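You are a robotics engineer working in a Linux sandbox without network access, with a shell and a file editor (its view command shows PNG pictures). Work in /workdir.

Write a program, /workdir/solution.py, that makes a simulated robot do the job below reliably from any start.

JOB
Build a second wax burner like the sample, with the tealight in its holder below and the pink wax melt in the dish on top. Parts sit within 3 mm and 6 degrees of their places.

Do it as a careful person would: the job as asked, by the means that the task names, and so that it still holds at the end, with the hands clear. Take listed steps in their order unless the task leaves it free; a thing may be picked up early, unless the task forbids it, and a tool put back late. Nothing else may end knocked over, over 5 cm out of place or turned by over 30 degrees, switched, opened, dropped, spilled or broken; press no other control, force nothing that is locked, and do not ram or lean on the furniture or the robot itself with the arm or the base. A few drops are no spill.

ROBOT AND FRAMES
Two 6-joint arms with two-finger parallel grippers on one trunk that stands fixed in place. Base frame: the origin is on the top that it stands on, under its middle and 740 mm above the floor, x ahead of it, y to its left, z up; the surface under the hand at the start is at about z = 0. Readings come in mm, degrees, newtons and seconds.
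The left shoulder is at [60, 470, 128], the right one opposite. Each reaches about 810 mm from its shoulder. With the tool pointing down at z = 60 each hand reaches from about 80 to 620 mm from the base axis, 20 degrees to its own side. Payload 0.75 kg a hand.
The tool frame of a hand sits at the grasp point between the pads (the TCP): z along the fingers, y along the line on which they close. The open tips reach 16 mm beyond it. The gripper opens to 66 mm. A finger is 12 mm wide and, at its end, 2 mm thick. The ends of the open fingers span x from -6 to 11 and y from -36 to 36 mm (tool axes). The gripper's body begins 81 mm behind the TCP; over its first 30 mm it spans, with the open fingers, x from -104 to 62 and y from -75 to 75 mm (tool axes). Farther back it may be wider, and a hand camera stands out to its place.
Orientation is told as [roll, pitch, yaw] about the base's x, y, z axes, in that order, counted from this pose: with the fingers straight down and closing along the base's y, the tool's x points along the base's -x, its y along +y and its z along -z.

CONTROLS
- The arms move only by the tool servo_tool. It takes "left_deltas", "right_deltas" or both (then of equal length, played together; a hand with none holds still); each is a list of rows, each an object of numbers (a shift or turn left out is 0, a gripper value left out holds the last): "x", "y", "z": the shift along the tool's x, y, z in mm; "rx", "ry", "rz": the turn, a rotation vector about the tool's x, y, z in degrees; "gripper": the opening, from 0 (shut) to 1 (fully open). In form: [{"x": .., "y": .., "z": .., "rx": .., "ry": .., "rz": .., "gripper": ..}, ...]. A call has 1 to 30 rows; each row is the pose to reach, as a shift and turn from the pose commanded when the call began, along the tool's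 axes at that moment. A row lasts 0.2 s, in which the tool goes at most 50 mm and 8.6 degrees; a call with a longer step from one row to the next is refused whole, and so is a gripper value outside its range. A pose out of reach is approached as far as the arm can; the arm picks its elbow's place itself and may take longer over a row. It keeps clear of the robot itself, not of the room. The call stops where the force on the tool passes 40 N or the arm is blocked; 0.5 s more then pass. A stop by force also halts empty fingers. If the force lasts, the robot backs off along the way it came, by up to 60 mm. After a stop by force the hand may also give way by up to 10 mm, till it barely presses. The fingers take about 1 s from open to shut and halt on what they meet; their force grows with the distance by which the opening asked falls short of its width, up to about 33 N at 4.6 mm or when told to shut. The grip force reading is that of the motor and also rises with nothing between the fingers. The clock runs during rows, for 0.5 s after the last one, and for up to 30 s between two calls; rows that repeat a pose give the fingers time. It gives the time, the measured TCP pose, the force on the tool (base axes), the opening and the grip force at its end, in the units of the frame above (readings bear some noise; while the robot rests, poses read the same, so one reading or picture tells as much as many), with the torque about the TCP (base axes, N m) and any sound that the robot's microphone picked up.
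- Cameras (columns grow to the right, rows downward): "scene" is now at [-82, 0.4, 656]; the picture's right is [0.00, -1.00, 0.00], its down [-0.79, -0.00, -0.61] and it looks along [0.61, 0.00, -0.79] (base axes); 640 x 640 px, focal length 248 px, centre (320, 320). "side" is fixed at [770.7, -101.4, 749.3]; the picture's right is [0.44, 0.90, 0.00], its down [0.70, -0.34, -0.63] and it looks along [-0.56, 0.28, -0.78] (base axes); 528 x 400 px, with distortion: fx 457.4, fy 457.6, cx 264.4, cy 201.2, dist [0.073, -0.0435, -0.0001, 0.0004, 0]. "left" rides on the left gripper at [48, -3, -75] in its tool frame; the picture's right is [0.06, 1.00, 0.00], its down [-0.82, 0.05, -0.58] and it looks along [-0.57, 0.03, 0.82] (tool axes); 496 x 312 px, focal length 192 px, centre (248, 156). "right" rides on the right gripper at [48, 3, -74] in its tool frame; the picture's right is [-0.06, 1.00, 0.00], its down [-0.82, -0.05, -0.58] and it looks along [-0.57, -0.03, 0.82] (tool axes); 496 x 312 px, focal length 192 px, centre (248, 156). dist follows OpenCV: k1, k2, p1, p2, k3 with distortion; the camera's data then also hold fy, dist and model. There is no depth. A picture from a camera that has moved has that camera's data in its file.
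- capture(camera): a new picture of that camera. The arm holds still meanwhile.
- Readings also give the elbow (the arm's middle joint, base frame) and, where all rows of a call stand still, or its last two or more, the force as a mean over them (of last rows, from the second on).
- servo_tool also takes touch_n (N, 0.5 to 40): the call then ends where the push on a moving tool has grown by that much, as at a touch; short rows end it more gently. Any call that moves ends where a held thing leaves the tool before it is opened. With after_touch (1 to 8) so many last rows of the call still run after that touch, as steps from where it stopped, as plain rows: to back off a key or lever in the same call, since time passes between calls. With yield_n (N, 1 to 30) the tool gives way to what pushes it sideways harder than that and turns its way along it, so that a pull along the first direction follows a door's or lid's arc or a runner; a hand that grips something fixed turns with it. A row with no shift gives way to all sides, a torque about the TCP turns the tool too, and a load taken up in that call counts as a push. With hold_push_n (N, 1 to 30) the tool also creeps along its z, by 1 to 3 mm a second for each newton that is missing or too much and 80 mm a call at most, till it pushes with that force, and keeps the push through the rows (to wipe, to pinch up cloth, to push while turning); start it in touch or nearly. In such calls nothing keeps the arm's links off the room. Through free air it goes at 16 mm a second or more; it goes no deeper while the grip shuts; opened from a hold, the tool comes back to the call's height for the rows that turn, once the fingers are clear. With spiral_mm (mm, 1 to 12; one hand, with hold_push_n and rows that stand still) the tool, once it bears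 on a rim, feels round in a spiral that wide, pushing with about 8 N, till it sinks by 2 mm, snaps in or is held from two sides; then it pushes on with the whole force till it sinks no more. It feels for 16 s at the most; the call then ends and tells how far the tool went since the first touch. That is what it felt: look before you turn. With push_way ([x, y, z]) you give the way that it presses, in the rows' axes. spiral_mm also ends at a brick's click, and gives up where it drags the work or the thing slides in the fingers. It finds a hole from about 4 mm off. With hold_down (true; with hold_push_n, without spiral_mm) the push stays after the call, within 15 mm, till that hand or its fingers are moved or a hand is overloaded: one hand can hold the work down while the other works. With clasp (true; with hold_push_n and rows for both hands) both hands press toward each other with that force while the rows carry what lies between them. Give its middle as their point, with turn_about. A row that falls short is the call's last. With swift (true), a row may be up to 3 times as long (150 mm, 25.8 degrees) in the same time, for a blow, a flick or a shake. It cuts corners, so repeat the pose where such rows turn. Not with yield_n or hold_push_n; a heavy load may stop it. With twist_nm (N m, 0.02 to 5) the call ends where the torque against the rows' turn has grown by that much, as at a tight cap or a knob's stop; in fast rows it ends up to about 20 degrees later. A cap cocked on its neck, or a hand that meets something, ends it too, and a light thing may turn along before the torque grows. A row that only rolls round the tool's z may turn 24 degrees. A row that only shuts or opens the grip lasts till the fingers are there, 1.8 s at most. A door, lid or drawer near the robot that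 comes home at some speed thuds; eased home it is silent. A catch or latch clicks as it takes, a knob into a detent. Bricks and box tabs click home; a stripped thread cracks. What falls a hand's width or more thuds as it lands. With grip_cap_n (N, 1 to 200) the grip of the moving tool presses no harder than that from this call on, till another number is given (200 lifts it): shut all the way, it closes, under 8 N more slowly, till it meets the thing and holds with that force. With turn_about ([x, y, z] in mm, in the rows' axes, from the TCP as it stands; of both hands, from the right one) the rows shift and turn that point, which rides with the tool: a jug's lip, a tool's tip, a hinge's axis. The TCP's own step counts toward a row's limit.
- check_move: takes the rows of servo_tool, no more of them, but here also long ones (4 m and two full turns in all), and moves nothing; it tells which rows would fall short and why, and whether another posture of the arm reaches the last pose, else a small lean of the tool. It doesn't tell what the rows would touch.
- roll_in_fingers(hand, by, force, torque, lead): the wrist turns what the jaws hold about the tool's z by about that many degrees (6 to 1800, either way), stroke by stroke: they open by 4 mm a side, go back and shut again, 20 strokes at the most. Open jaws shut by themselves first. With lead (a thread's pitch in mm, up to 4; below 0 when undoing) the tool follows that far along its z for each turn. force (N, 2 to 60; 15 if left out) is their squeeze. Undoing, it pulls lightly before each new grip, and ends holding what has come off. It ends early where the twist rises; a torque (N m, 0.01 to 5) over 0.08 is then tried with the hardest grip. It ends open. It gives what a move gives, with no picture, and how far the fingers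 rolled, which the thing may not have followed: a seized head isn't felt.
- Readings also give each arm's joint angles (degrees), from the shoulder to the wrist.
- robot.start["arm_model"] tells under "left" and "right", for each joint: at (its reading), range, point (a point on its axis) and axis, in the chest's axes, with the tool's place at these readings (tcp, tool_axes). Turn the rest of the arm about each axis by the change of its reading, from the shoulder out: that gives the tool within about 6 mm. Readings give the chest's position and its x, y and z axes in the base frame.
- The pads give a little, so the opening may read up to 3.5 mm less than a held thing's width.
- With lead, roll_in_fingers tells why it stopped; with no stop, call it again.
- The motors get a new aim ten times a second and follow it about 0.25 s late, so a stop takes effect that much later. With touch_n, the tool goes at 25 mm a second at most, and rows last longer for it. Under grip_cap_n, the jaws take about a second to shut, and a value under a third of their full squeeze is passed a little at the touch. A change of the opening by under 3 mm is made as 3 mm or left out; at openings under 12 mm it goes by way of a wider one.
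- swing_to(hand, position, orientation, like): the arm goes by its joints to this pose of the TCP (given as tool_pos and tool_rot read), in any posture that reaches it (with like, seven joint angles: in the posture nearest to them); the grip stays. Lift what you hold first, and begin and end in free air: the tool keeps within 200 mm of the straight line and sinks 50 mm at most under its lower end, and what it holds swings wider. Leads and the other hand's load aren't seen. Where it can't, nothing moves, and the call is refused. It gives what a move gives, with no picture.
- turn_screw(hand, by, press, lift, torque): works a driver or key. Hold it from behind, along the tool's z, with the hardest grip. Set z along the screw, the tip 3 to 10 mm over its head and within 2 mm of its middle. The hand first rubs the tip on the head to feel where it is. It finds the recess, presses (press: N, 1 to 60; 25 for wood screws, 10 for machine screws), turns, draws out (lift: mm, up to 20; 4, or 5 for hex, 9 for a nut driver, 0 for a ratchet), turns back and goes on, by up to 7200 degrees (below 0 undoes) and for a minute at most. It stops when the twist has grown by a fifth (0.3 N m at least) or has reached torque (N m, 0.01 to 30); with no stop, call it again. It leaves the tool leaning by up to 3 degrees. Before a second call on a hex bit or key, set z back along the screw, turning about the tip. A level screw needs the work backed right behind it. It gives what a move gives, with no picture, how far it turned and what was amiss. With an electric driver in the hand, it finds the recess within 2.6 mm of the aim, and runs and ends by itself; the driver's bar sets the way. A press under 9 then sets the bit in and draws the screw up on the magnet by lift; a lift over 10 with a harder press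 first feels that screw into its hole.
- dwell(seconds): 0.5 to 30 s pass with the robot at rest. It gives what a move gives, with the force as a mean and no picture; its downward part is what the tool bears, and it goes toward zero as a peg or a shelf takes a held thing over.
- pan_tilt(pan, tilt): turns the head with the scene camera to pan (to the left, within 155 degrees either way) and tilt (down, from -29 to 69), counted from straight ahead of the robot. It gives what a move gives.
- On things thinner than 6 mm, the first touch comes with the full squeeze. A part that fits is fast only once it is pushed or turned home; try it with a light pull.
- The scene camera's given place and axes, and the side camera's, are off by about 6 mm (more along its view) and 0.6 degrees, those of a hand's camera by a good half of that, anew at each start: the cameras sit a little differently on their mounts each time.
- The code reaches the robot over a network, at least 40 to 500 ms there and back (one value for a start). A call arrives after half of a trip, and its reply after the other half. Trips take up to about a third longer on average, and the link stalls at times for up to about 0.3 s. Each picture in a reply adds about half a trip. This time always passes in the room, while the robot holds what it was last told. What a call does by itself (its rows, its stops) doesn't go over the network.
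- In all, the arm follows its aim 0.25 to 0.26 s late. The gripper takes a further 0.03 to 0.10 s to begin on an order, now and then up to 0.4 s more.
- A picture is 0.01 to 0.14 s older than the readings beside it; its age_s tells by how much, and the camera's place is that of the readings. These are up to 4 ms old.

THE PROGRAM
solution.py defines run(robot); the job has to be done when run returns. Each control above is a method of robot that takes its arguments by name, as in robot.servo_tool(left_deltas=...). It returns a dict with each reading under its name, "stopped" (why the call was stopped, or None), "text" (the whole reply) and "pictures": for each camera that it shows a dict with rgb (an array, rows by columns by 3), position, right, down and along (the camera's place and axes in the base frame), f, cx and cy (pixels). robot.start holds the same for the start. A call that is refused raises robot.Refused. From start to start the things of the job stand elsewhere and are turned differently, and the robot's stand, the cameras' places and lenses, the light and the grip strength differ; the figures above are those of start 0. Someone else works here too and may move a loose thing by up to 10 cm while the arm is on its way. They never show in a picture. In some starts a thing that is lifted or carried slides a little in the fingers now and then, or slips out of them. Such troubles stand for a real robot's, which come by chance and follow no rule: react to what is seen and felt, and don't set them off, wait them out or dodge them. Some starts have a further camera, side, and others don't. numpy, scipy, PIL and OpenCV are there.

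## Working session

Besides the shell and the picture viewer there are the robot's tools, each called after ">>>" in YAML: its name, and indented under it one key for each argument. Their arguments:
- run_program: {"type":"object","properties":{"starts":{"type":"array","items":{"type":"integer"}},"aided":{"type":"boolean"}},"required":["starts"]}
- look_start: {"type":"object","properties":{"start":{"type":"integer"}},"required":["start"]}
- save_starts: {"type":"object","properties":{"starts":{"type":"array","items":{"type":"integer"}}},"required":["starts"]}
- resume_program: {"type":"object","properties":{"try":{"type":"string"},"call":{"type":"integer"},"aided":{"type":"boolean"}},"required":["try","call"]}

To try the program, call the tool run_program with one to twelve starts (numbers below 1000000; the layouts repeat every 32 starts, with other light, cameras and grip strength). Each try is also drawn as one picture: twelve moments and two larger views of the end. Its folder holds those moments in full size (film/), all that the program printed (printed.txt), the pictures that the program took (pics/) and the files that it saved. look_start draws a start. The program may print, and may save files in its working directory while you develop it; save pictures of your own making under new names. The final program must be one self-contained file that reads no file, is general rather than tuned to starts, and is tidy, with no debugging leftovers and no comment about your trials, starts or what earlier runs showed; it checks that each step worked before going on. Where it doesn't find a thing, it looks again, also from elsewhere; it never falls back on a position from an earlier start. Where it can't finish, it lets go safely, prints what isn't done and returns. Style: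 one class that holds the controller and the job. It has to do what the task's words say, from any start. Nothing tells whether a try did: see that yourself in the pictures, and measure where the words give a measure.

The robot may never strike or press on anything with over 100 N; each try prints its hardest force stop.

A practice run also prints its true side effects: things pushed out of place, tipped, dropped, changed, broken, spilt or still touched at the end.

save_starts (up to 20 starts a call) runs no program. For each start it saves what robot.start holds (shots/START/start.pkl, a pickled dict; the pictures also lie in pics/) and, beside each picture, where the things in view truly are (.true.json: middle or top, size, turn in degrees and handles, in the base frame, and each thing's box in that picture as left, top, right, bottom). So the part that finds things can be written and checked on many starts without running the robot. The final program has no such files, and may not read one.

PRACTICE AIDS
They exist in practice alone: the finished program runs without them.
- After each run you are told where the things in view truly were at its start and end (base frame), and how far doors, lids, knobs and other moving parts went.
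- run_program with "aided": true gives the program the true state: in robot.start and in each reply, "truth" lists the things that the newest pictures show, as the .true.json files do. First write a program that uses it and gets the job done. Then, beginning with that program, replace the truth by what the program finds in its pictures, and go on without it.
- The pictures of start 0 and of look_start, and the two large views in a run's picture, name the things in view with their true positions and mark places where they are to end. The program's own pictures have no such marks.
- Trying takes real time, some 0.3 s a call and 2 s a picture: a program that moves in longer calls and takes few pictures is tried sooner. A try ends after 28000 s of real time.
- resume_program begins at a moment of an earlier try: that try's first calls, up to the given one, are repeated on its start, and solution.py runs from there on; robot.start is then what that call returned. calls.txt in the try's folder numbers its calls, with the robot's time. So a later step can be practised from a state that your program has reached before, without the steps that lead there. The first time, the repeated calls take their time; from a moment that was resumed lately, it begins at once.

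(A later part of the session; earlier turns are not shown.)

>>> run_program:
  starts: [34,38,49,88,39,62,37,48,50,51,59,52]
  aided: true

```text
start 34: the program ran to its end; ended at 613 s after 323 calls; force stops 0; side effects: none; picture: runs/020_start34/film.png
truly, at the start (base frame, mm): burner base middle [347.0, 170.0, 18.0], turned 90.0 degrees; brass leg middle [420.0, 282.0, 65.0], turned 90.0 degrees; brass leg middle [370.0, 282.0, 65.0], turned 90.0 degrees; brass leg middle [320.0, 282.0, 65.0], turned 90.0 degrees; tealight holder middle [447.0, 112.0, 18.0], turned 90.0 degrees; white tealight middle [509.0, -66.0, 16.0], turned 90.0 degrees; burner ring middle [350.0, 28.0, 23.0], turned 90.0 degrees; melt dish middle [312.0, -139.0, 20.0], turned -135.0 degrees; pink wax melt middle [427.0, -139.0, 15.0], turned -87.0 degrees; sample burner middle [345.0, 398.0, 70.0], turned 90.0 degrees; teal kit board middle [385.0, 170.0, 15.0], turned 90.0 degrees
truly, at the end (base frame, mm): burner base middle [348.0, 170.0, 18.0], turned 90.0 degrees; brass leg middle [369.0, 206.0, 67.0], turned 59.0 degrees; brass leg middle [369.0, 134.0, 67.0], turned 76.0 degrees; brass leg middle [306.0, 170.0, 67.0], turned 81.0 degrees; tealight holder middle [348.0, 171.0, 31.0], turned 88.0 degrees; white tealight middle [347.0, 170.0, 38.0], turned 138.0 degrees; burner ring middle [347.0, 170.0, 112.0], turned 90.0 degrees; melt dish middle [348.0, 171.0, 118.0], turned -57.0 degrees; pink wax melt middle [348.0, 171.0, 118.0], turned 0.0 degrees; sample burner middle [345.0, 398.0, 70.0], turned 90.0 degrees; purple t-shirt middle [335.0, -502.0, 33.0], its own corners (two of the hem, then the upper outer ends) [[361.0, -458.0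, 35.0], [370.0, -481.0, 1.0], [328.0, -542.0, 1.0], [310.0, -385.0, 11.0]], the middle of its top edge [272.0, -495.0, 2.0], 18% lying open; teal kit board middle [385.0, 170.0, 15.0], turned 90.0 degrees; red tape gun middle [196.0, 729.0, 29.0], turned 100.0 degrees
[94]INJECT leg 1 at [114.  67.  64.] | [98]the leg 1 slipped out of the fingers | [212]INJECT dish at [-302.   82.   57.] | [216]the dish slipped out of the fingers | [323]The burner is built. calls 323 time 612.4 cpu 42

start 38: the program ran to its end; ended at 235 s after 147 calls; force stops 0; side effects: none; picture: runs/020_start38/film.png
truly, at the start (base frame, mm): burner base middle [357.0, 162.0, 18.0], turned 89.0 degrees; brass leg middle [432.0, 273.0, 65.0], turned 89.0 degrees; brass leg middle [382.0, 274.0, 65.0], turned 89.0 degrees; brass leg middle [332.0, 274.0, 65.0], turned 89.0 degrees; tealight holder middle [485.0, 3.0, 18.0], turned 89.0 degrees; white tealight middle [246.0, -85.0, 12.0], turned -40.0 degrees; burner ring middle [358.0, 20.0, 23.0], turned 89.0 degrees; melt dish middle [492.0, -70.0, 22.0], turned 84.0 degrees; pink wax melt middle [407.0, -120.0, 18.0], turned 28.0 degrees; sample burner middle [358.0, 390.0, 70.0], turned 89.0 degrees; teal kit board middle [395.0, 161.0, 15.0], turned 89.0 degrees
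truly, at the end (base frame, mm): burner base middle [357.0, 162.0, 18.0], turned 89.0 degrees; brass leg middle [378.0, 198.0, 67.0], turned 58.0 degrees; brass leg middle [377.0, 125.0, 67.0], turned 74.0 degrees; brass leg middle [372.0, 223.0, 16.0], turned -112.0 degrees; tealight holder middle [357.0, 161.0, 31.0], turned 88.0 degrees; white tealight middle [357.0, 161.0, 38.0], turned -57.0 degrees; burner ring middle [358.0, 20.0, 23.0], turned 89.0 degrees; melt dish middle [492.0, -70.0, 22.0], turned 84.0 degrees; pink wax melt middle [407.0, -120.0, 18.0], turned 28.0 degrees; sample burner middle [358.0, 390.0, 70.0], turned 89.0 degrees; purple t-shirt middle [334.0, -502.0, 33.0], its own corners (two of the hem, then the upper outer ends) [[361.0, -458.0, 35.0], [370.0, -481.0, 1.0], [328.0, -542.0, 1.0], [310.0, -385.0, 11.0]], the middle of its top edge [272.0, -495.0, 2.0], 18% lying open; red tape gun middle [196.0, 729.0, 29.0], turned 100.0 degrees; teal kit board middle [395.0, 161.0, 15.0], turned 89.0 degrees
[83]INJECT leg 1 at [115.  71.  50.] | [87]the leg 1 slipped out of the fingers | [147]Not done: leg 1, ring, dish, melt calls 147 time 234.5 cpu 29

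start 49: the program ran to its end; ended at 574 s after 310 calls; force stops 0; side effects: none; picture: runs/020_start49/film.png
truly, at the start (base frame, mm): burner base middle [375.0, 152.0, 18.0], turned 86.0 degrees; brass leg middle [455.0, 259.0, 65.0], turned 86.0 degrees; brass leg middle [405.0, 262.0, 65.0], turned 86.0 degrees; brass leg middle [355.0, 265.0, 65.0], turned 86.0 degrees; tealight holder middle [471.0, 87.0, 18.0], turned 86.0 degrees; white tealight middle [470.0, 5.0, 21.0], turned 86.0 degrees; burner ring middle [369.0, 10.0, 23.0], turned 86.0 degrees; melt dish middle [348.0, -152.0, 21.0], turned 53.0 degrees; pink wax melt middle [492.0, -70.0, 18.0], turned 150.0 degrees; teal kit board middle [413.0, 149.0, 15.0], turned 86.0 degrees; sample burner middle [387.0, 379.0, 70.0], turned 86.0 degrees
truly, at the end (base frame, mm): burner base middle [375.0, 152.0, 18.0], turned 86.0 degrees; brass leg middle [398.0, 187.0, 67.0], turned 56.0 degrees; brass leg middle [394.0, 114.0, 67.0], turned 68.0 degrees; brass leg middle [333.0, 155.0, 67.0], turned 72.0 degrees; tealight holder middle [375.0, 152.0, 31.0], turned 86.0 degrees; white tealight middle [375.0, 152.0, 38.0], turned 61.0 degrees; burner ring middle [375.0, 152.0, 112.0], turned 86.0 degrees; melt dish middle [375.0, 152.0, 118.0], turned 112.0 degrees; pink wax melt middle [375.0, 152.0, 118.0], turned -93.0 degrees; purple t-shirt middle [334.0, -502.0, 33.0], its own corners (two of the hem, then the upper outer ends) [[361.0, -458.0, 35.0], [370.0, -481.0, 1.0], [328.0, -542.0, 1.0], [310.0, -385.0, 11.0]], the middle of its top edge [272.0, -495.0, 2.0], 18% lying open; sample burner middle [387.0, 379.0, 70.0], turned 86.0 degrees; red tape gun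 middle [196.0, 729.0, 29.0], turned 100.0 degrees; teal kit board middle [413.0, 149.0, 15.0], turned 86.0 degrees
[48]INJECT tealight at [-130.  -62.   57.] | [52]the tealight slipped out of the fingers | [111]INJECT leg 2 at [102.  13.  68.] | [115]the leg 2 slipped out of the fingers | [310]The burner is built. calls 310 time 574.0 cpu 49

start 88: the program ran to its end; ended at 217 s after 141 calls; force stops 0; side effects: none; picture: runs/020_start88/film.png
truly, at the start (base frame, mm): burner base middle [378.0, 163.0, 18.0], turned 88.0 degrees; brass leg middle [455.0, 272.0, 65.0], turned 88.0 degrees; brass leg middle [405.0, 274.0, 65.0], turned 88.0 degrees; brass leg middle [355.0, 276.0, 65.0], turned 88.0 degrees; tealight holder middle [253.0, 274.0, 9.0], turned -35.0 degrees; white tealight middle [499.0, -42.0, 21.0], turned 30.0 degrees; burner ring middle [376.0, 21.0, 23.0], turned 88.0 degrees; melt dish middle [492.0, -150.0, 20.0], turned -109.0 degrees; pink wax melt middle [388.0, -85.0, 18.0], turned 167.0 degrees; sample burner middle [384.0, 391.0, 70.0], turned 88.0 degrees; teal kit board middle [416.0, 162.0, 15.0], turned 88.0 degrees
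truly, at the end (base frame, mm): burner base middle [378.0, 163.0, 18.0], turned 88.0 degrees; brass leg middle [400.0, 199.0, 67.0], turned 102.0 degrees; brass leg middle [447.0, 213.0, 16.0], turned 73.0 degrees; brass leg middle [336.0, 165.0, 67.0], turned 74.0 degrees; tealight holder middle [378.0, 164.0, 31.0], turned -35.0 degrees; white tealight middle [378.0, 164.0, 38.0], turned 59.0 degrees; burner ring middle [376.0, 21.0, 23.0], turned 88.0 degrees; melt dish middle [492.0, -150.0, 20.0], turned -109.0 degrees; pink wax melt middle [388.0, -85.0, 18.0], turned 167.0 degrees; sample burner middle [384.0, 391.0, 70.0], turned 88.0 degrees; purple t-shirt middle [334.0, -502.0, 33.0], its own corners (two of the hem, then the upper outer ends) [[361.0, -458.0, 35.0], [370.0, -481.0, 1.0], [328.0, -542.0, 1.0], [310.0, -385.0, 11.0]], the middle of its top edge [272.0, -495.0, 2.0], 18% lying open; teal kit board middle [416.0, 162.0, 15.0], turned 88.0 degrees
[94]INJECT leg 2 at [113.  20.  60.] | [98]the leg 2 slipped out of the fingers | [109]the leg 2 is not where it was | [111]the left arm does not reach | [111]the left arm does not reach | [111]the left arm does not reach | [111]the left arm does not reach | [111]the left arm does not reach | [111]the left arm does not reach | [111]the left arm does not reach | [111]the left arm does not reach | [111]the left arm does not reach | [111]the left arm does not reach | [111]the left arm does not reach | [141]Not done: leg 2, ring, dish, melt calls 141 time 216.8 cpu 27

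start 39: the program ran to its end; ended at 305 s after 164 calls; force stops 0; side effects: none; picture: runs/020_start39/film.png
truly, at the start (base frame, mm): burner base middle [206.0, 50.0, 18.0], turned -90.0 degrees; brass leg middle [133.0, -62.0, 65.0], turned -90.0 degrees; brass leg middle [183.0, -62.0, 65.0], turned -90.0 degrees; brass leg middle [233.0, -62.0, 65.0], turned -90.0 degrees; tealight holder middle [106.0, 108.0, 18.0], turned -90.0 degrees; white tealight middle [102.0, 190.0, 21.0], turned -90.0 degrees; burner ring middle [203.0, 192.0, 23.0], turned -90.0 degrees; melt dish middle [256.0, 347.0, 22.0], turned -16.0 degrees; pink wax melt middle [35.0, 204.0, 9.0], turned 159.0 degrees; red tape gun middle [354.0, -529.0, 29.0], turned -80.0 degrees; brown shipping carton left top flap middle [220.0, -660.0, 9.0], turned to 0.0 degrees (shut 90.0, open 0.0); brown shipping carton front top flap middle [224.0, -695.0, 2.0], turned to 0.0 degrees (shut 90.0, open 0.0); sample burner middle [208.0, -178.0, 70.0], turned -90.0 degrees; brown shipping carton left wall middle [130.0, -660.0, 9.0], turned to 2.0 degrees (shut 90.0, open 0.0); purple t-shirt middle [215.0, 702.0, 33.0], its own corners (two of the hem, then the upper outer ends) [[189.0, 658.0, 35.0], [180.0, 681.0, 1.0], [222.0, 742.0, 1.0], [240.0, 585.0, 11.0]], the middle of its top edge [278.0, 695.0, 2.0], 18% lying open; carton leaflet middle [619.0, -780.0, 133.0], turned -90.0 degrees
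truly, at the end (base frame, mm): burner base middle [207.0, 51.0, 18.0], turned -90.0 degrees; brass leg middle [186.0, 15.0, 67.0], turned -90.0 degrees; brass leg middle [186.0, 87.0, 67.0], turned -74.0 degrees; brass leg middle [183.0, -41.0, 16.0], turned -90.0 degrees; tealight holder middle [206.0, 51.0, 31.0], turned -60.0 degrees; white tealight middle [207.0, 51.0, 38.0], turned -88.0 degrees; burner ring middle [203.0, 192.0, 23.0], turned -90.0 degrees; melt dish middle [256.0, 347.0, 22.0], turned -16.0 degrees; pink wax melt middle [35.0, 204.0, 9.0], turned 159.0 degrees; red tape gun middle [354.0, -529.0, 29.0], turned -80.0 degrees; brown shipping carton left top flap middle [220.0, -660.0, 9.0], turned to 0.0 degrees (shut 90.0, open 0.0); purple t-shirt middle [215.0, 702.0, 33.0], its own corners (two of the hem, then the upper outer ends) [[189.0, 658.0, 35.0], [180.0, 681.0, 1.0], [222.0, 742.0, 1.0], [240.0, 585.0, 11.0]], the middle of its top edge [278.0, 695.0, 2.0], 18% lying open; brown shipping carton front top flap middle [224.0, -695.0, 2.0], turned to 0.0 degrees (shut 90.0, open 0.0); sample burner middle [208.0, -178.0, 70.0], turned -90.0 degrees; brown shipping carton left wall middle [130.0, -660.0, 9.0], turned to 2.0 degrees (shut 90.0, open 0.0); brown shipping carton left bottom flap middle [40.0, -660.0, 9.0], turned to 0.0 degrees (shut 90.0, open 0.0)
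truly, parts that move: brown shipping carton left top flap turns from 90 (shut) to 0 (open) degrees: 0 at the start, 0 to 0 on the way, 0 at the end; brown shipping carton front top flap turns from 90 (shut) to 0 (open) degrees: 0 at the start, 0 to 0 on the way, 0 at the end; brown shipping carton left wall turns from 90 (shut) to 0 (open) degrees: 2 at the start, 2 to 2 on the way, 2 at the end; brown shipping carton left bottom flap turns from 90 (shut) to 0 (open) degrees: 0 at the start, 0 to 0 on the way, 0 at the end
[40]the tealight is not where it was | [53]INJECT tealight at [-66. -51.  64.] | [57]the tealight slipped out of the fingers | [97]INJECT leg 1 at [92. 70. 59.] | [101]the leg 1 slipped out of the fingers | [109]the leg 1 lies otherwise than was thought | [164]Not done: leg 1, ring, dish, melt calls 164 time 304.6 cpu 35

start 62: the program ran to its end; ended at 566 s after 286 calls; force stops 0; side effects: none; picture: runs/020_start62/film.png
truly, at the start (base frame, mm): burner base middle [203.0, 30.0, 18.0], turned -90.0 degrees; brass leg middle [130.0, -82.0, 65.0], turned -90.0 degrees; brass leg middle [180.0, -82.0, 65.0], turned -90.0 degrees; brass leg middle [230.0, -82.0, 65.0], turned -90.0 degrees; tealight holder middle [103.0, 88.0, 18.0], turned -90.0 degrees; white tealight middle [29.0, 247.0, 12.0], turned -29.0 degrees; burner ring middle [200.0, 172.0, 23.0], turned -90.0 degrees; melt dish middle [303.0, 289.0, 13.0], turned 12.0 degrees; pink wax melt middle [107.0, 223.0, 18.0], turned -113.0 degrees; red tape gun middle [354.0, -529.0, 29.0], turned -80.0 degrees; brown shipping carton left top flap middle [220.0, -660.0, 9.0], turned to 0.0 degrees (shut 90.0, open 0.0); brown shipping carton front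 top flap middle [224.0, -695.0, 2.0], turned to 0.0 degrees (shut 90.0, open 0.0); sample burner middle [205.0, -198.0, 70.0], turned -90.0 degrees; brown shipping carton left wall middle [130.0, -660.0, 9.0], turned to 2.0 degrees (shut 90.0, open 0.0); carton leaflet middle [619.0, -780.0, 133.0], turned -90.0 degrees; tealight box middle [350.0, -870.0, 18.0], turned -87.0 degrees
truly, at the end (base frame, mm): burner base middle [204.0, 30.0, 18.0], turned -90.0 degrees; brass leg middle [183.0, -7.0, 67.0], turned -104.0 degrees; brass leg middle [183.0, 66.0, 67.0], turned -74.0 degrees; brass leg middle [246.0, 30.0, 67.0], turned -61.0 degrees; tealight holder middle [203.0, 30.0, 31.0], turned -148.0 degrees; white tealight middle [203.0, 31.0, 38.0], turned 62.0 degrees; burner ring middle [204.0, 30.0, 112.0], turned -90.0 degrees; melt dish middle [203.0, 30.0, 118.0], turned -2.0 degrees; pink wax melt middle [203.0, 31.0, 118.0], turned -119.0 degrees; red tape gun middle [354.0, -529.0, 29.0], turned -80.0 degrees; brown shipping carton left top flap middle [220.0, -660.0, 9.0], turned to 0.0 degrees (shut 90.0, open 0.0); purple t-shirt middle [215.0, 702.0, 33.0], its own corners (two of the hem, then the upper outer ends) [[189.0, 658.0, 35.0], [180.0, 681.0, 1.0], [222.0, 742.0, 1.0], [240.0, 585.0, 11.0]], the middle of its top edge [278.0, 695.0, 2.0], 18% lying open; sample burner middle [205.0, -198.0, 70.0], turned -90.0 degrees; brown shipping carton front top flap middle [224.0, -695.0, 2.0], turned to 0.0 degrees (shut 90.0, open 0.0); brown shipping carton left wall middle [130.0, -660.0, 9.0], turned to 2.0 degrees (shut 90.0, open 0.0); brown shipping carton left bottom flap middle [40.0, -660.0, 9.0], turned to 0.0 degrees (shut 90.0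, open 0.0)
truly, parts that move: brown shipping carton left top flap turns from 90 (shut) to 0 (open) degrees: 0 at the start, 0 to 0 on the way, 0 at the end; brown shipping carton front top flap turns from 90 (shut) to 0 (open) degrees: 0 at the start, 0 to 0 on the way, 0 at the end; brown shipping carton left wall turns from 90 (shut) to 0 (open) degrees: 2 at the start, 2 to 2 on the way, 2 at the end; brown shipping carton left bottom flap turns from 90 (shut) to 0 (open) degrees: 0 at the start, 0 to 0 on the way, 0 at the end
[18]the holder lies otherwise than was thought | [39]INJECT holder at [-29. -50.  37.] | [43]the holder slipped out of the fingers | [173]INJECT leg 3 at [104. -32.  44.] | [177]the leg 3 slipped out of the fingers | [286]The burner is built. calls 286 time 566.0 cpu 38

start 37: the program ran to its end; ended at 428 s after 288 calls; force stops 0; side effects: none; picture: runs/020_start37/film.png
truly, at the start (base frame, mm): burner base middle [359.0, 241.0, 18.0], turned 84.0 degrees; brass leg middle [444.0, 344.0, 65.0], turned 84.0 degrees; brass leg middle [394.0, 350.0, 65.0], turned 84.0 degrees; brass leg middle [345.0, 355.0, 65.0], turned 84.0 degrees; tealight holder middle [453.0, 173.0, 18.0], turned 84.0 degrees; white tealight middle [420.0, -84.0, 16.0], turned -126.0 degrees; burner ring middle [347.0, 100.0, 23.0], turned 84.0 degrees; melt dish middle [256.0, 4.0, 20.0], turned 78.0 degrees; pink wax melt middle [492.0, 44.0, 15.0], turned -177.0 degrees; purple t-shirt middle [335.0, -502.0, 33.0], its own corners (two of the hem, then the upper outer ends) [[361.0, -458.0, 35.0], [370.0, -481.0, 1.0], [328.0, -542.0, 1.0], [310.0, -385.0, 11.0]], the middle of its top edge [272.0, -495.0, 2.0], 18%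 lying open; sample burner middle [382.0, 468.0, 70.0], turned 84.0 degrees; teal kit board middle [397.0, 237.0, 15.0], turned 84.0 degrees; red tape gun middle [196.0, 729.0, 29.0], turned 100.0 degrees
truly, at the end (base frame, mm): burner base middle [359.0, 241.0, 18.0], turned 83.0 degrees; brass leg middle [385.0, 275.0, 67.0], turned 101.0 degrees; brass leg middle [376.0, 203.0, 67.0], turned 68.0 degrees; brass leg middle [318.0, 246.0, 67.0], turned 70.0 degrees; tealight holder middle [359.0, 242.0, 31.0], turned 83.0 degrees; white tealight middle [359.0, 241.0, 38.0], turned -85.0 degrees; burner ring middle [360.0, 241.0, 112.0], turned 83.0 degrees; melt dish middle [360.0, 241.0, 118.0], turned 125.0 degrees; pink wax melt middle [359.0, 241.0, 118.0], turned -96.0 degrees; sample burner middle [382.0, 468.0, 70.0], turned 84.0 degrees; purple t-shirt middle [335.0, -502.0, 33.0], its own corners (two of the hem, then the upper outer ends) [[361.0, -458.0, 35.0], [370.0, -481.0, 1.0], [328.0, -542.0, 1.0], [310.0, -385.0, 11.0]], the middle of its top edge [272.0, -495.0, 2.0], 18% lying open; teal kit board middle [397.0, 237.0, 15.0], turned 84.0 degrees; red tape gun middle [196.0, 729.0, 29.0], turned 100.0 degrees
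[57]INJECT tealight at [-305.  -41.   59.] | [61]the tealight slipped out of the fingers | [168]INJECT leg 3 at [ 91. -22.  67.] | [172]the leg 3 slipped out of the fingers | [288]The burner is built. calls 288 time 428.2 cpu 45

start 48: the program ran to its end; ended at 1094 s after 482 calls; force stops 0; side effects: wb leg0 on the floor; picture: runs/020_start48/film.png
truly, at the start (base frame, mm): burner base middle [358.0, 233.0, 18.0], turned 95.0 degrees; brass leg middle [420.0, 351.0, 65.0], turned 95.0 degrees; brass leg middle [370.0, 347.0, 65.0], turned 95.0 degrees; brass leg middle [320.0, 342.0, 65.0], turned 95.0 degrees; tealight holder middle [481.0, 361.0, 18.0], turned -146.0 degrees; white tealight middle [425.0, -124.0, 12.0], turned -137.0 degrees; burner ring middle [374.0, 92.0, 23.0], turned 95.0 degrees; melt dish middle [271.0, -123.0, 13.0], turned 167.0 degrees; pink wax melt middle [495.0, -14.0, 18.0], turned 13.0 degrees; sample burner middle [334.0, 460.0, 70.0], turned 95.0 degrees; teal kit board middle [396.0, 236.0, 15.0], turned 95.0 degrees
truly, at the end (base frame, mm): burner base middle [359.0, 233.0, 18.0], turned 95.0 degrees; brass leg middle [1267.0, 822.0, -733.0], turned 132.0 degrees; brass leg middle [383.0, 198.0, 67.0], turned 80.0 degrees; brass leg middle [317.0, 228.0, 67.0], turned 66.0 degrees; tealight holder middle [359.0, 232.0, 31.0], turned -147.0 degrees; white tealight middle [359.0, 232.0, 38.0], turned -89.0 degrees; burner ring middle [374.0, 92.0, 23.0], turned 95.0 degrees; melt dish middle [271.0, -123.0, 13.0], turned 167.0 degrees; pink wax melt middle [495.0, -14.0, 18.0], turned 13.0 degrees; sample burner middle [334.0, 460.0, 70.0], turned 95.0 degrees; purple t-shirt middle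 [334.0, -502.0, 33.0], its own corners (two of the hem, then the upper outer ends) [[361.0, -458.0, 35.0], [370.0, -481.0, 1.0], [328.0, -542.0, 1.0], [310.0, -385.0, 11.0]], the middle of its top edge [272.0, -495.0, 2.0], 18% lying open; teal kit board middle [396.0, 236.0, 15.0], turned 95.0 degrees; red tape gun middle [196.0, 729.0, 29.0], turned 100.0 degrees
truly, parts that move: brown shipping carton left wall turns from 90 (shut) to 0 (open) degrees: 2 at the start, 2 to 2 on the way, 2 at the end; brown shipping carton left top flap turns from 90 (shut) to 0 (open) degrees: 0 at the start, 0 to 0 on the way, 0 at the end; brown shipping carton left bottom flap turns from 90 (shut) to 0 (open) degrees: 0 at the start, 0 to 0 on the way, 0 at the end; brown shipping carton front top flap turns from 90 (shut) to 0 (open) degrees: 0 at the start, 0 to 0 on the way, 0 at the end; brown shipping carton front bottom flap turns from 90 (shut) to 0 (open) degrees: 0 at the start, 0 to 0 on the way, 0 at the end
[56]INJECT tealight at [-344.   -3.   28.] | [60]the tealight slipped out of the fingers | [154]INJECT leg 3 at [ 87. -19.  65.] | [158]the leg 3 slipped out of the fingers | [169]the leg 3 is not where it was | [228]the leg 3 is not where it was | [289]the leg 3 is not where it was | [350]the leg 3 is not where it was | [411]the leg 3 is not where it was | [472]the leg 3 is not where it was | [481]the leg 3 is not where it was | [482]Not done: leg 3, ring, dish, melt calls 482 time 1093.9 cpu 83

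start 50: the program ran to its end; ended at 489 s after 306 calls; force stops 0; side effects: none; picture: runs/020_start50/film.png
truly, at the start (base frame, mm): burner base middle [371.0, 190.0, 18.0], turned 93.0 degrees; brass leg middle [438.0, 306.0, 65.0], turned 93.0 degrees; brass leg middle [389.0, 303.0, 65.0], turned 93.0 degrees; brass leg middle [339.0, 301.0, 65.0], turned 93.0 degrees; tealight holder middle [373.0, -61.0, 18.0], turned -58.0 degrees; white tealight middle [250.0, -69.0, 12.0], turned 155.0 degrees; burner ring middle [382.0, 48.0, 23.0], turned 93.0 degrees; melt dish middle [490.0, -123.0, 18.0], turned 83.0 degrees; pink wax melt middle [255.0, 2.0, 9.0], turned 82.0 degrees; sample burner middle [357.0, 418.0, 70.0], turned 93.0 degrees; teal kit board middle [409.0, 192.0, 15.0], turned 93.0 degrees
truly, at the end (base frame, mm): burner base middle [373.0, 189.0, 18.0], turned 92.0 degrees; brass leg middle [393.0, 226.0, 67.0], turned 49.0 degrees; brass leg middle [395.0, 153.0, 67.0], turned 77.0 degrees; brass leg middle [331.0, 187.0, 67.0], turned 77.0 degrees; tealight holder middle [373.0, 188.0, 31.0], turned -43.0 degrees; white tealight middle [374.0, 188.0, 38.0], turned -176.0 degrees; burner ring middle [373.0, 188.0, 112.0], turned 92.0 degrees; melt dish middle [373.0, 187.0, 118.0], turned 142.0 degrees; pink wax melt middle [372.0, 188.0, 118.0], turned 122.0 degrees; sample burner middle [358.0, 418.0, 70.0], turned 93.0 degrees; purple t-shirt middle [335.0, -502.0, 33.0], its own corners (two of the hem, then the upper outer ends) [[361.0, -458.0, 35.0], [370.0, -481.0, 1.0], [328.0, -542.0, 1.0], [310.0, -385.0, 11.0]], the middle of its top edge [272.0, -495.0, 2.0], 18% lying open; teal kit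 board middle [409.0, 192.0, 15.0], turned 93.0 degrees; red tape gun middle [196.0, 729.0, 29.0], turned 100.0 degrees
[139]INJECT leg 3 at [ 86. -20.  63.] | [143]the leg 3 slipped out of the fingers | [182]INJECT ring at [-142.   35.   57.] | [186]the ring slipped out of the fingers | [306]The burner is built. calls 306 time 488.5 cpu 43

start 51: the program ran to its end; ended at 396 s after 216 calls; force stops 0; side effects: wb leg0 on the floor; picture: runs/020_start51/film.png
truly, at the start (base frame, mm): burner base middle [214.0, 110.0, 18.0], turned -91.0 degrees; brass leg middle [140.0, -2.0, 65.0], turned -91.0 degrees; brass leg middle [190.0, -2.0, 65.0], turned -91.0 degrees; brass leg middle [240.0, -3.0, 65.0], turned -91.0 degrees; tealight holder middle [36.0, -95.0, 9.0], turned -112.0 degrees; white tealight middle [79.0, 284.0, 21.0], turned -119.0 degrees; burner ring middle [212.0, 252.0, 23.0], turned -91.0 degrees; melt dish middle [259.0, 378.0, 22.0], turned -109.0 degrees; pink wax melt middle [184.0, 379.0, 18.0], turned 56.0 degrees; red tape gun middle [354.0, -479.0, 29.0], turned -80.0 degrees; brown shipping carton left top flap middle [220.0, -610.0, 9.0], turned to 0.0 degrees (shut 90.0, open 0.0); brown shipping carton front top flap middle [224.0, -645.0, 2.0], turned to 0.0 degrees (shut 90.0, open 0.0); brown shipping carton left wall middle [130.0, -610.0, 9.0], turned to 2.0 degrees (shut 90.0, open 0.0); carton leaflet middle [619.0, -730.0, 133.0], turned -90.0 degrees; sample burner middle [214.0, -118.0, 70.0], turned -91.0 degrees; purple t-shirt middle [215.0, 752.0, 33.0], its own corners (two of the hem, then the upper outer ends) [[189.0, 708.0, 35.0], [180.0, 731.0, 1.0], [222.0, 792.0, 1.0], [240.0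, 635.0, 11.0]], the middle of its top edge [278.0, 745.0, 2.0], 18% lying open
truly, at the end (base frame, mm): burner base middle [211.0, 106.0, 18.0], turned -91.0 degrees; brass leg middle [-540.0, -428.0, -733.0], turned 129.0 degrees; brass leg middle [190.0, 143.0, 67.0], turned -105.0 degrees; brass leg middle [253.0, 106.0, 67.0], turned 180.0 degrees; tealight holder middle [211.0, 106.0, 31.0], turned 142.0 degrees; white tealight middle [211.0, 106.0, 38.0], turned -105.0 degrees; burner ring middle [212.0, 252.0, 23.0], turned -91.0 degrees; melt dish middle [259.0, 378.0, 22.0], turned -109.0 degrees; pink wax melt middle [184.0, 379.0, 18.0], turned 56.0 degrees; red tape gun middle [354.0, -479.0, 29.0], turned -80.0 degrees; brown shipping carton left top flap middle [220.0, -610.0, 9.0], turned to 0.0 degrees (shut 90.0, open 0.0); brown shipping carton front top flap middle [224.0, -645.0, 2.0], turned to 0.0 degrees (shut 90.0, open 0.0); brown shipping carton left wall middle [130.0, -610.0, 9.0], turned to 2.0 degrees (shut 90.0, open 0.0); purple t-shirt middle [215.0, 752.0, 33.0], its own corners (two of the hem, then the upper outer ends) [[189.0, 708.0, 35.0], [180.0, 731.0, 1.0], [222.0, 792.0, 1.0], [240.0, 635.0, 11.0]], the middle of its top edge [278.0, 745.0, 2.0], 18% lying open; brown shipping carton left bottom flap middle [40.0, -610.0, 9.0], turned to 0.0 degrees (shut 90.0, open 0.0); sample burner middle [214.0, -118.0, 70.0], turned -91.0 degrees
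truly, parts that move: brown shipping carton left top flap turns from 90 (shut) to 0 (open) degrees: 0 at the start, 0 to 0 on the way, 0 at the end; brown shipping carton front top flap turns from 90 (shut) to 0 (open) degrees: 0 at the start, 0 to 0 on the way, 0 at the end; brown shipping carton left wall turns from 90 (shut) to 0 (open) degrees: 2 at the start, 2 to 2 on the way, 2 at the end; brown shipping carton left bottom flap turns from 90 (shut) to 0 (open) degrees: 0 at the start, 0 to 0 on the way, 0 at the end
[150]INJECT leg 3 at [107. -36.  45.] | [154]the leg 3 slipped out of the fingers | [215]the leg 3 was not found | [216]Not done: leg 3, ring, dish, melt calls 216 time 396.0 cpu 37

start 59: the program ran to its end; ended at 433 s after 217 calls; force stops 0; side effects: none; picture: runs/020_start59/film.png
truly, at the start (base frame, mm): burner base middle [210.0, 9.0, 18.0], turned -92.0 degrees; brass leg middle [134.0, -101.0, 65.0], turned -92.0 degrees; brass leg middle [184.0, -103.0, 65.0], turned -92.0 degrees; brass leg middle [234.0, -104.0, 65.0], turned -92.0 degrees; tealight holder middle [112.0, 70.0, 18.0], turned -92.0 degrees; white tealight middle [92.0, -116.0, 21.0], turned 79.0 degrees; burner ring middle [211.0, 151.0, 23.0], turned -92.0 degrees; melt dish middle [227.0, 287.0, 22.0], turned 81.0 degrees; pink wax melt middle [91.0, 166.0, 18.0], turned 110.0 degrees; sample burner middle [206.0, -219.0, 70.0], turned -92.0 degrees; teal kit board middle [172.0, 10.0, 15.0], turned -92.0 degrees
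truly, at the end (base frame, mm): burner base middle [247.0, 65.0, 18.0], turned -92.0 degrees; brass leg middle [381.0, -481.0, 7.0], turned 48.0 degrees; brass leg middle [227.0, 102.0, 67.0], turned -109.0 degrees; brass leg middle [288.0, 63.0, 67.0], turned -62.0 degrees; tealight holder middle [247.0, 65.0, 31.0], turned -30.0 degrees; white tealight middle [247.0, 64.0, 38.0], turned 108.0 degrees; burner ring middle [249.0, 207.0, 23.0], turned -92.0 degrees; melt dish middle [266.0, 343.0, 22.0], turned 80.0 degrees; pink wax melt middle [128.0, 223.0, 18.0], turned 110.0 degrees; red tape gun middle [354.0, -529.0, 29.0], turned -80.0 degrees; purple t-shirt middle [215.0, 702.0, 33.0], its own corners (two of the hem, then the upper outer ends) [[189.0, 658.0, 35.0], [180.0, 681.0, 1.0], [222.0, 742.0, 1.0], [239.0, 585.0, 11.0]], the middle of its top edge [278.0, 696.0, 2.0], 18% lying open; brown shipping carton left top flap middle [220.0, -660.0, 9.0], turned to 0.0 degrees (shut 90.0, open 0.0); brown shipping carton front top flap middle [224.0, -695.0, 2.0], turned to 0.0 degrees (shut 90.0, open 0.0); sample burner middle [239.0, -164.0, 70.0], turned -92.0 degrees; brown shipping carton left wall middle [130.0, -660.0, 9.0], turned to 2.0 degrees (shut 90.0, open 0.0); brown shipping carton left bottom flap middle [40.0, -660.0, 9.0], turned to 0.0 degrees (shut 90.0, open 0.0)
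truly, parts that move: brown shipping carton left top flap turns from 90 (shut) to 0 (open) degrees: 0 at the start, 0 to 0 on the way, 0 at the end; brown shipping carton front top flap turns from 90 (shut) to 0 (open) degrees: 0 at the start, 0 to 0 on the way, 0 at the end; brown shipping carton left wall turns from 90 (shut) to 0 (open) degrees: 2 at the start, 2 to 2 on the way, 2 at the end; brown shipping carton left bottom flap turns from 90 (shut) to 0 (open) degrees: 0 at the start, 0 to 0 on the way, 0 at the end
[23]the holder lies otherwise than was thought | [104]the leg 2 slipped out of the fingers | [116]INJECT leg 2 at [115.  14.  62.] | [120]the leg 2 slipped out of the fingers | [155]the base is not where it was | [210]the base was not found | [217]Not done: leg 3, ring, dish, melt calls 217 time 433.3 cpu 53

start 52: the program ran to its end; ended at 548 s after 287 calls; force stops 0; side effects: none; picture: runs/020_start52/film.png
truly, at the start (base frame, mm): burner base middle [343.0, 214.0, 18.0], turned 88.0 degrees; brass leg middle [419.0, 324.0, 65.0], turned 88.0 degrees; brass leg middle [369.0, 325.0, 65.0], turned 88.0 degrees; brass leg middle [319.0, 326.0, 65.0], turned 88.0 degrees; tealight holder middle [501.0, 322.0, 15.0], turned 30.0 degrees; white tealight middle [486.0, 11.0, 19.0], turned -67.0 degrees; burner ring middle [342.0, 72.0, 23.0], turned 88.0 degrees; melt dish middle [278.0, -45.0, 22.0], turned 66.0 degrees; pink wax melt middle [423.0, -62.0, 18.0], turned 54.0 degrees; purple t-shirt middle [335.0, -502.0, 33.0], its own corners (two of the hem, then the upper outer ends) [[361.0, -458.0, 35.0], [370.0, -481.0, 1.0], [328.0, -542.0, 1.0], [310.0, -385.0, 11.0]], the middle of its top edge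 [272.0, -495.0, 2.0], 18% lying open; sample burner middle [347.0, 442.0, 70.0], turned 88.0 degrees; teal kit board middle [381.0, 213.0, 15.0], turned 88.0 degrees
truly, at the end (base frame, mm): burner base middle [343.0, 214.0, 18.0], turned 88.0 degrees; brass leg middle [365.0, 250.0, 67.0], turned 43.0 degrees; brass leg middle [363.0, 177.0, 67.0], turned 72.0 degrees; brass leg middle [301.0, 215.0, 67.0], turned 99.0 degrees; tealight holder middle [343.0, 215.0, 31.0], turned -16.0 degrees; white tealight middle [343.0, 215.0, 38.0], turned 75.0 degrees; burner ring middle [343.0, 214.0, 112.0], turned 89.0 degrees; melt dish middle [343.0, 214.0, 118.0], turned 65.0 degrees; pink wax melt middle [342.0, 215.0, 118.0], turned 148.0 degrees; sample burner middle [347.0, 442.0, 70.0], turned 88.0 degrees; purple t-shirt middle [335.0, -502.0, 33.0], its own corners (two of the hem, then the upper outer ends) [[361.0, -458.0, 35.0], [370.0, -481.0, 1.0], [328.0, -542.0, 1.0], [310.0, -385.0, 11.0]], the middle of its top edge [272.0, -495.0, 2.0], 18% lying open; teal kit board middle [381.0, 213.0, 15.0], turned 88.0 degrees; red tape gun middle [196.0, 729.0, 29.0], turned 100.0 degrees
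[25]INJECT holder at [ 113. -115.   53.] | [29]the holder slipped out of the fingers | [100]INJECT leg 1 at [97. 67. 69.] | [104]the leg 1 slipped out of the fingers | [287]The burner is built. calls 287 time 547.4 cpu 46
```

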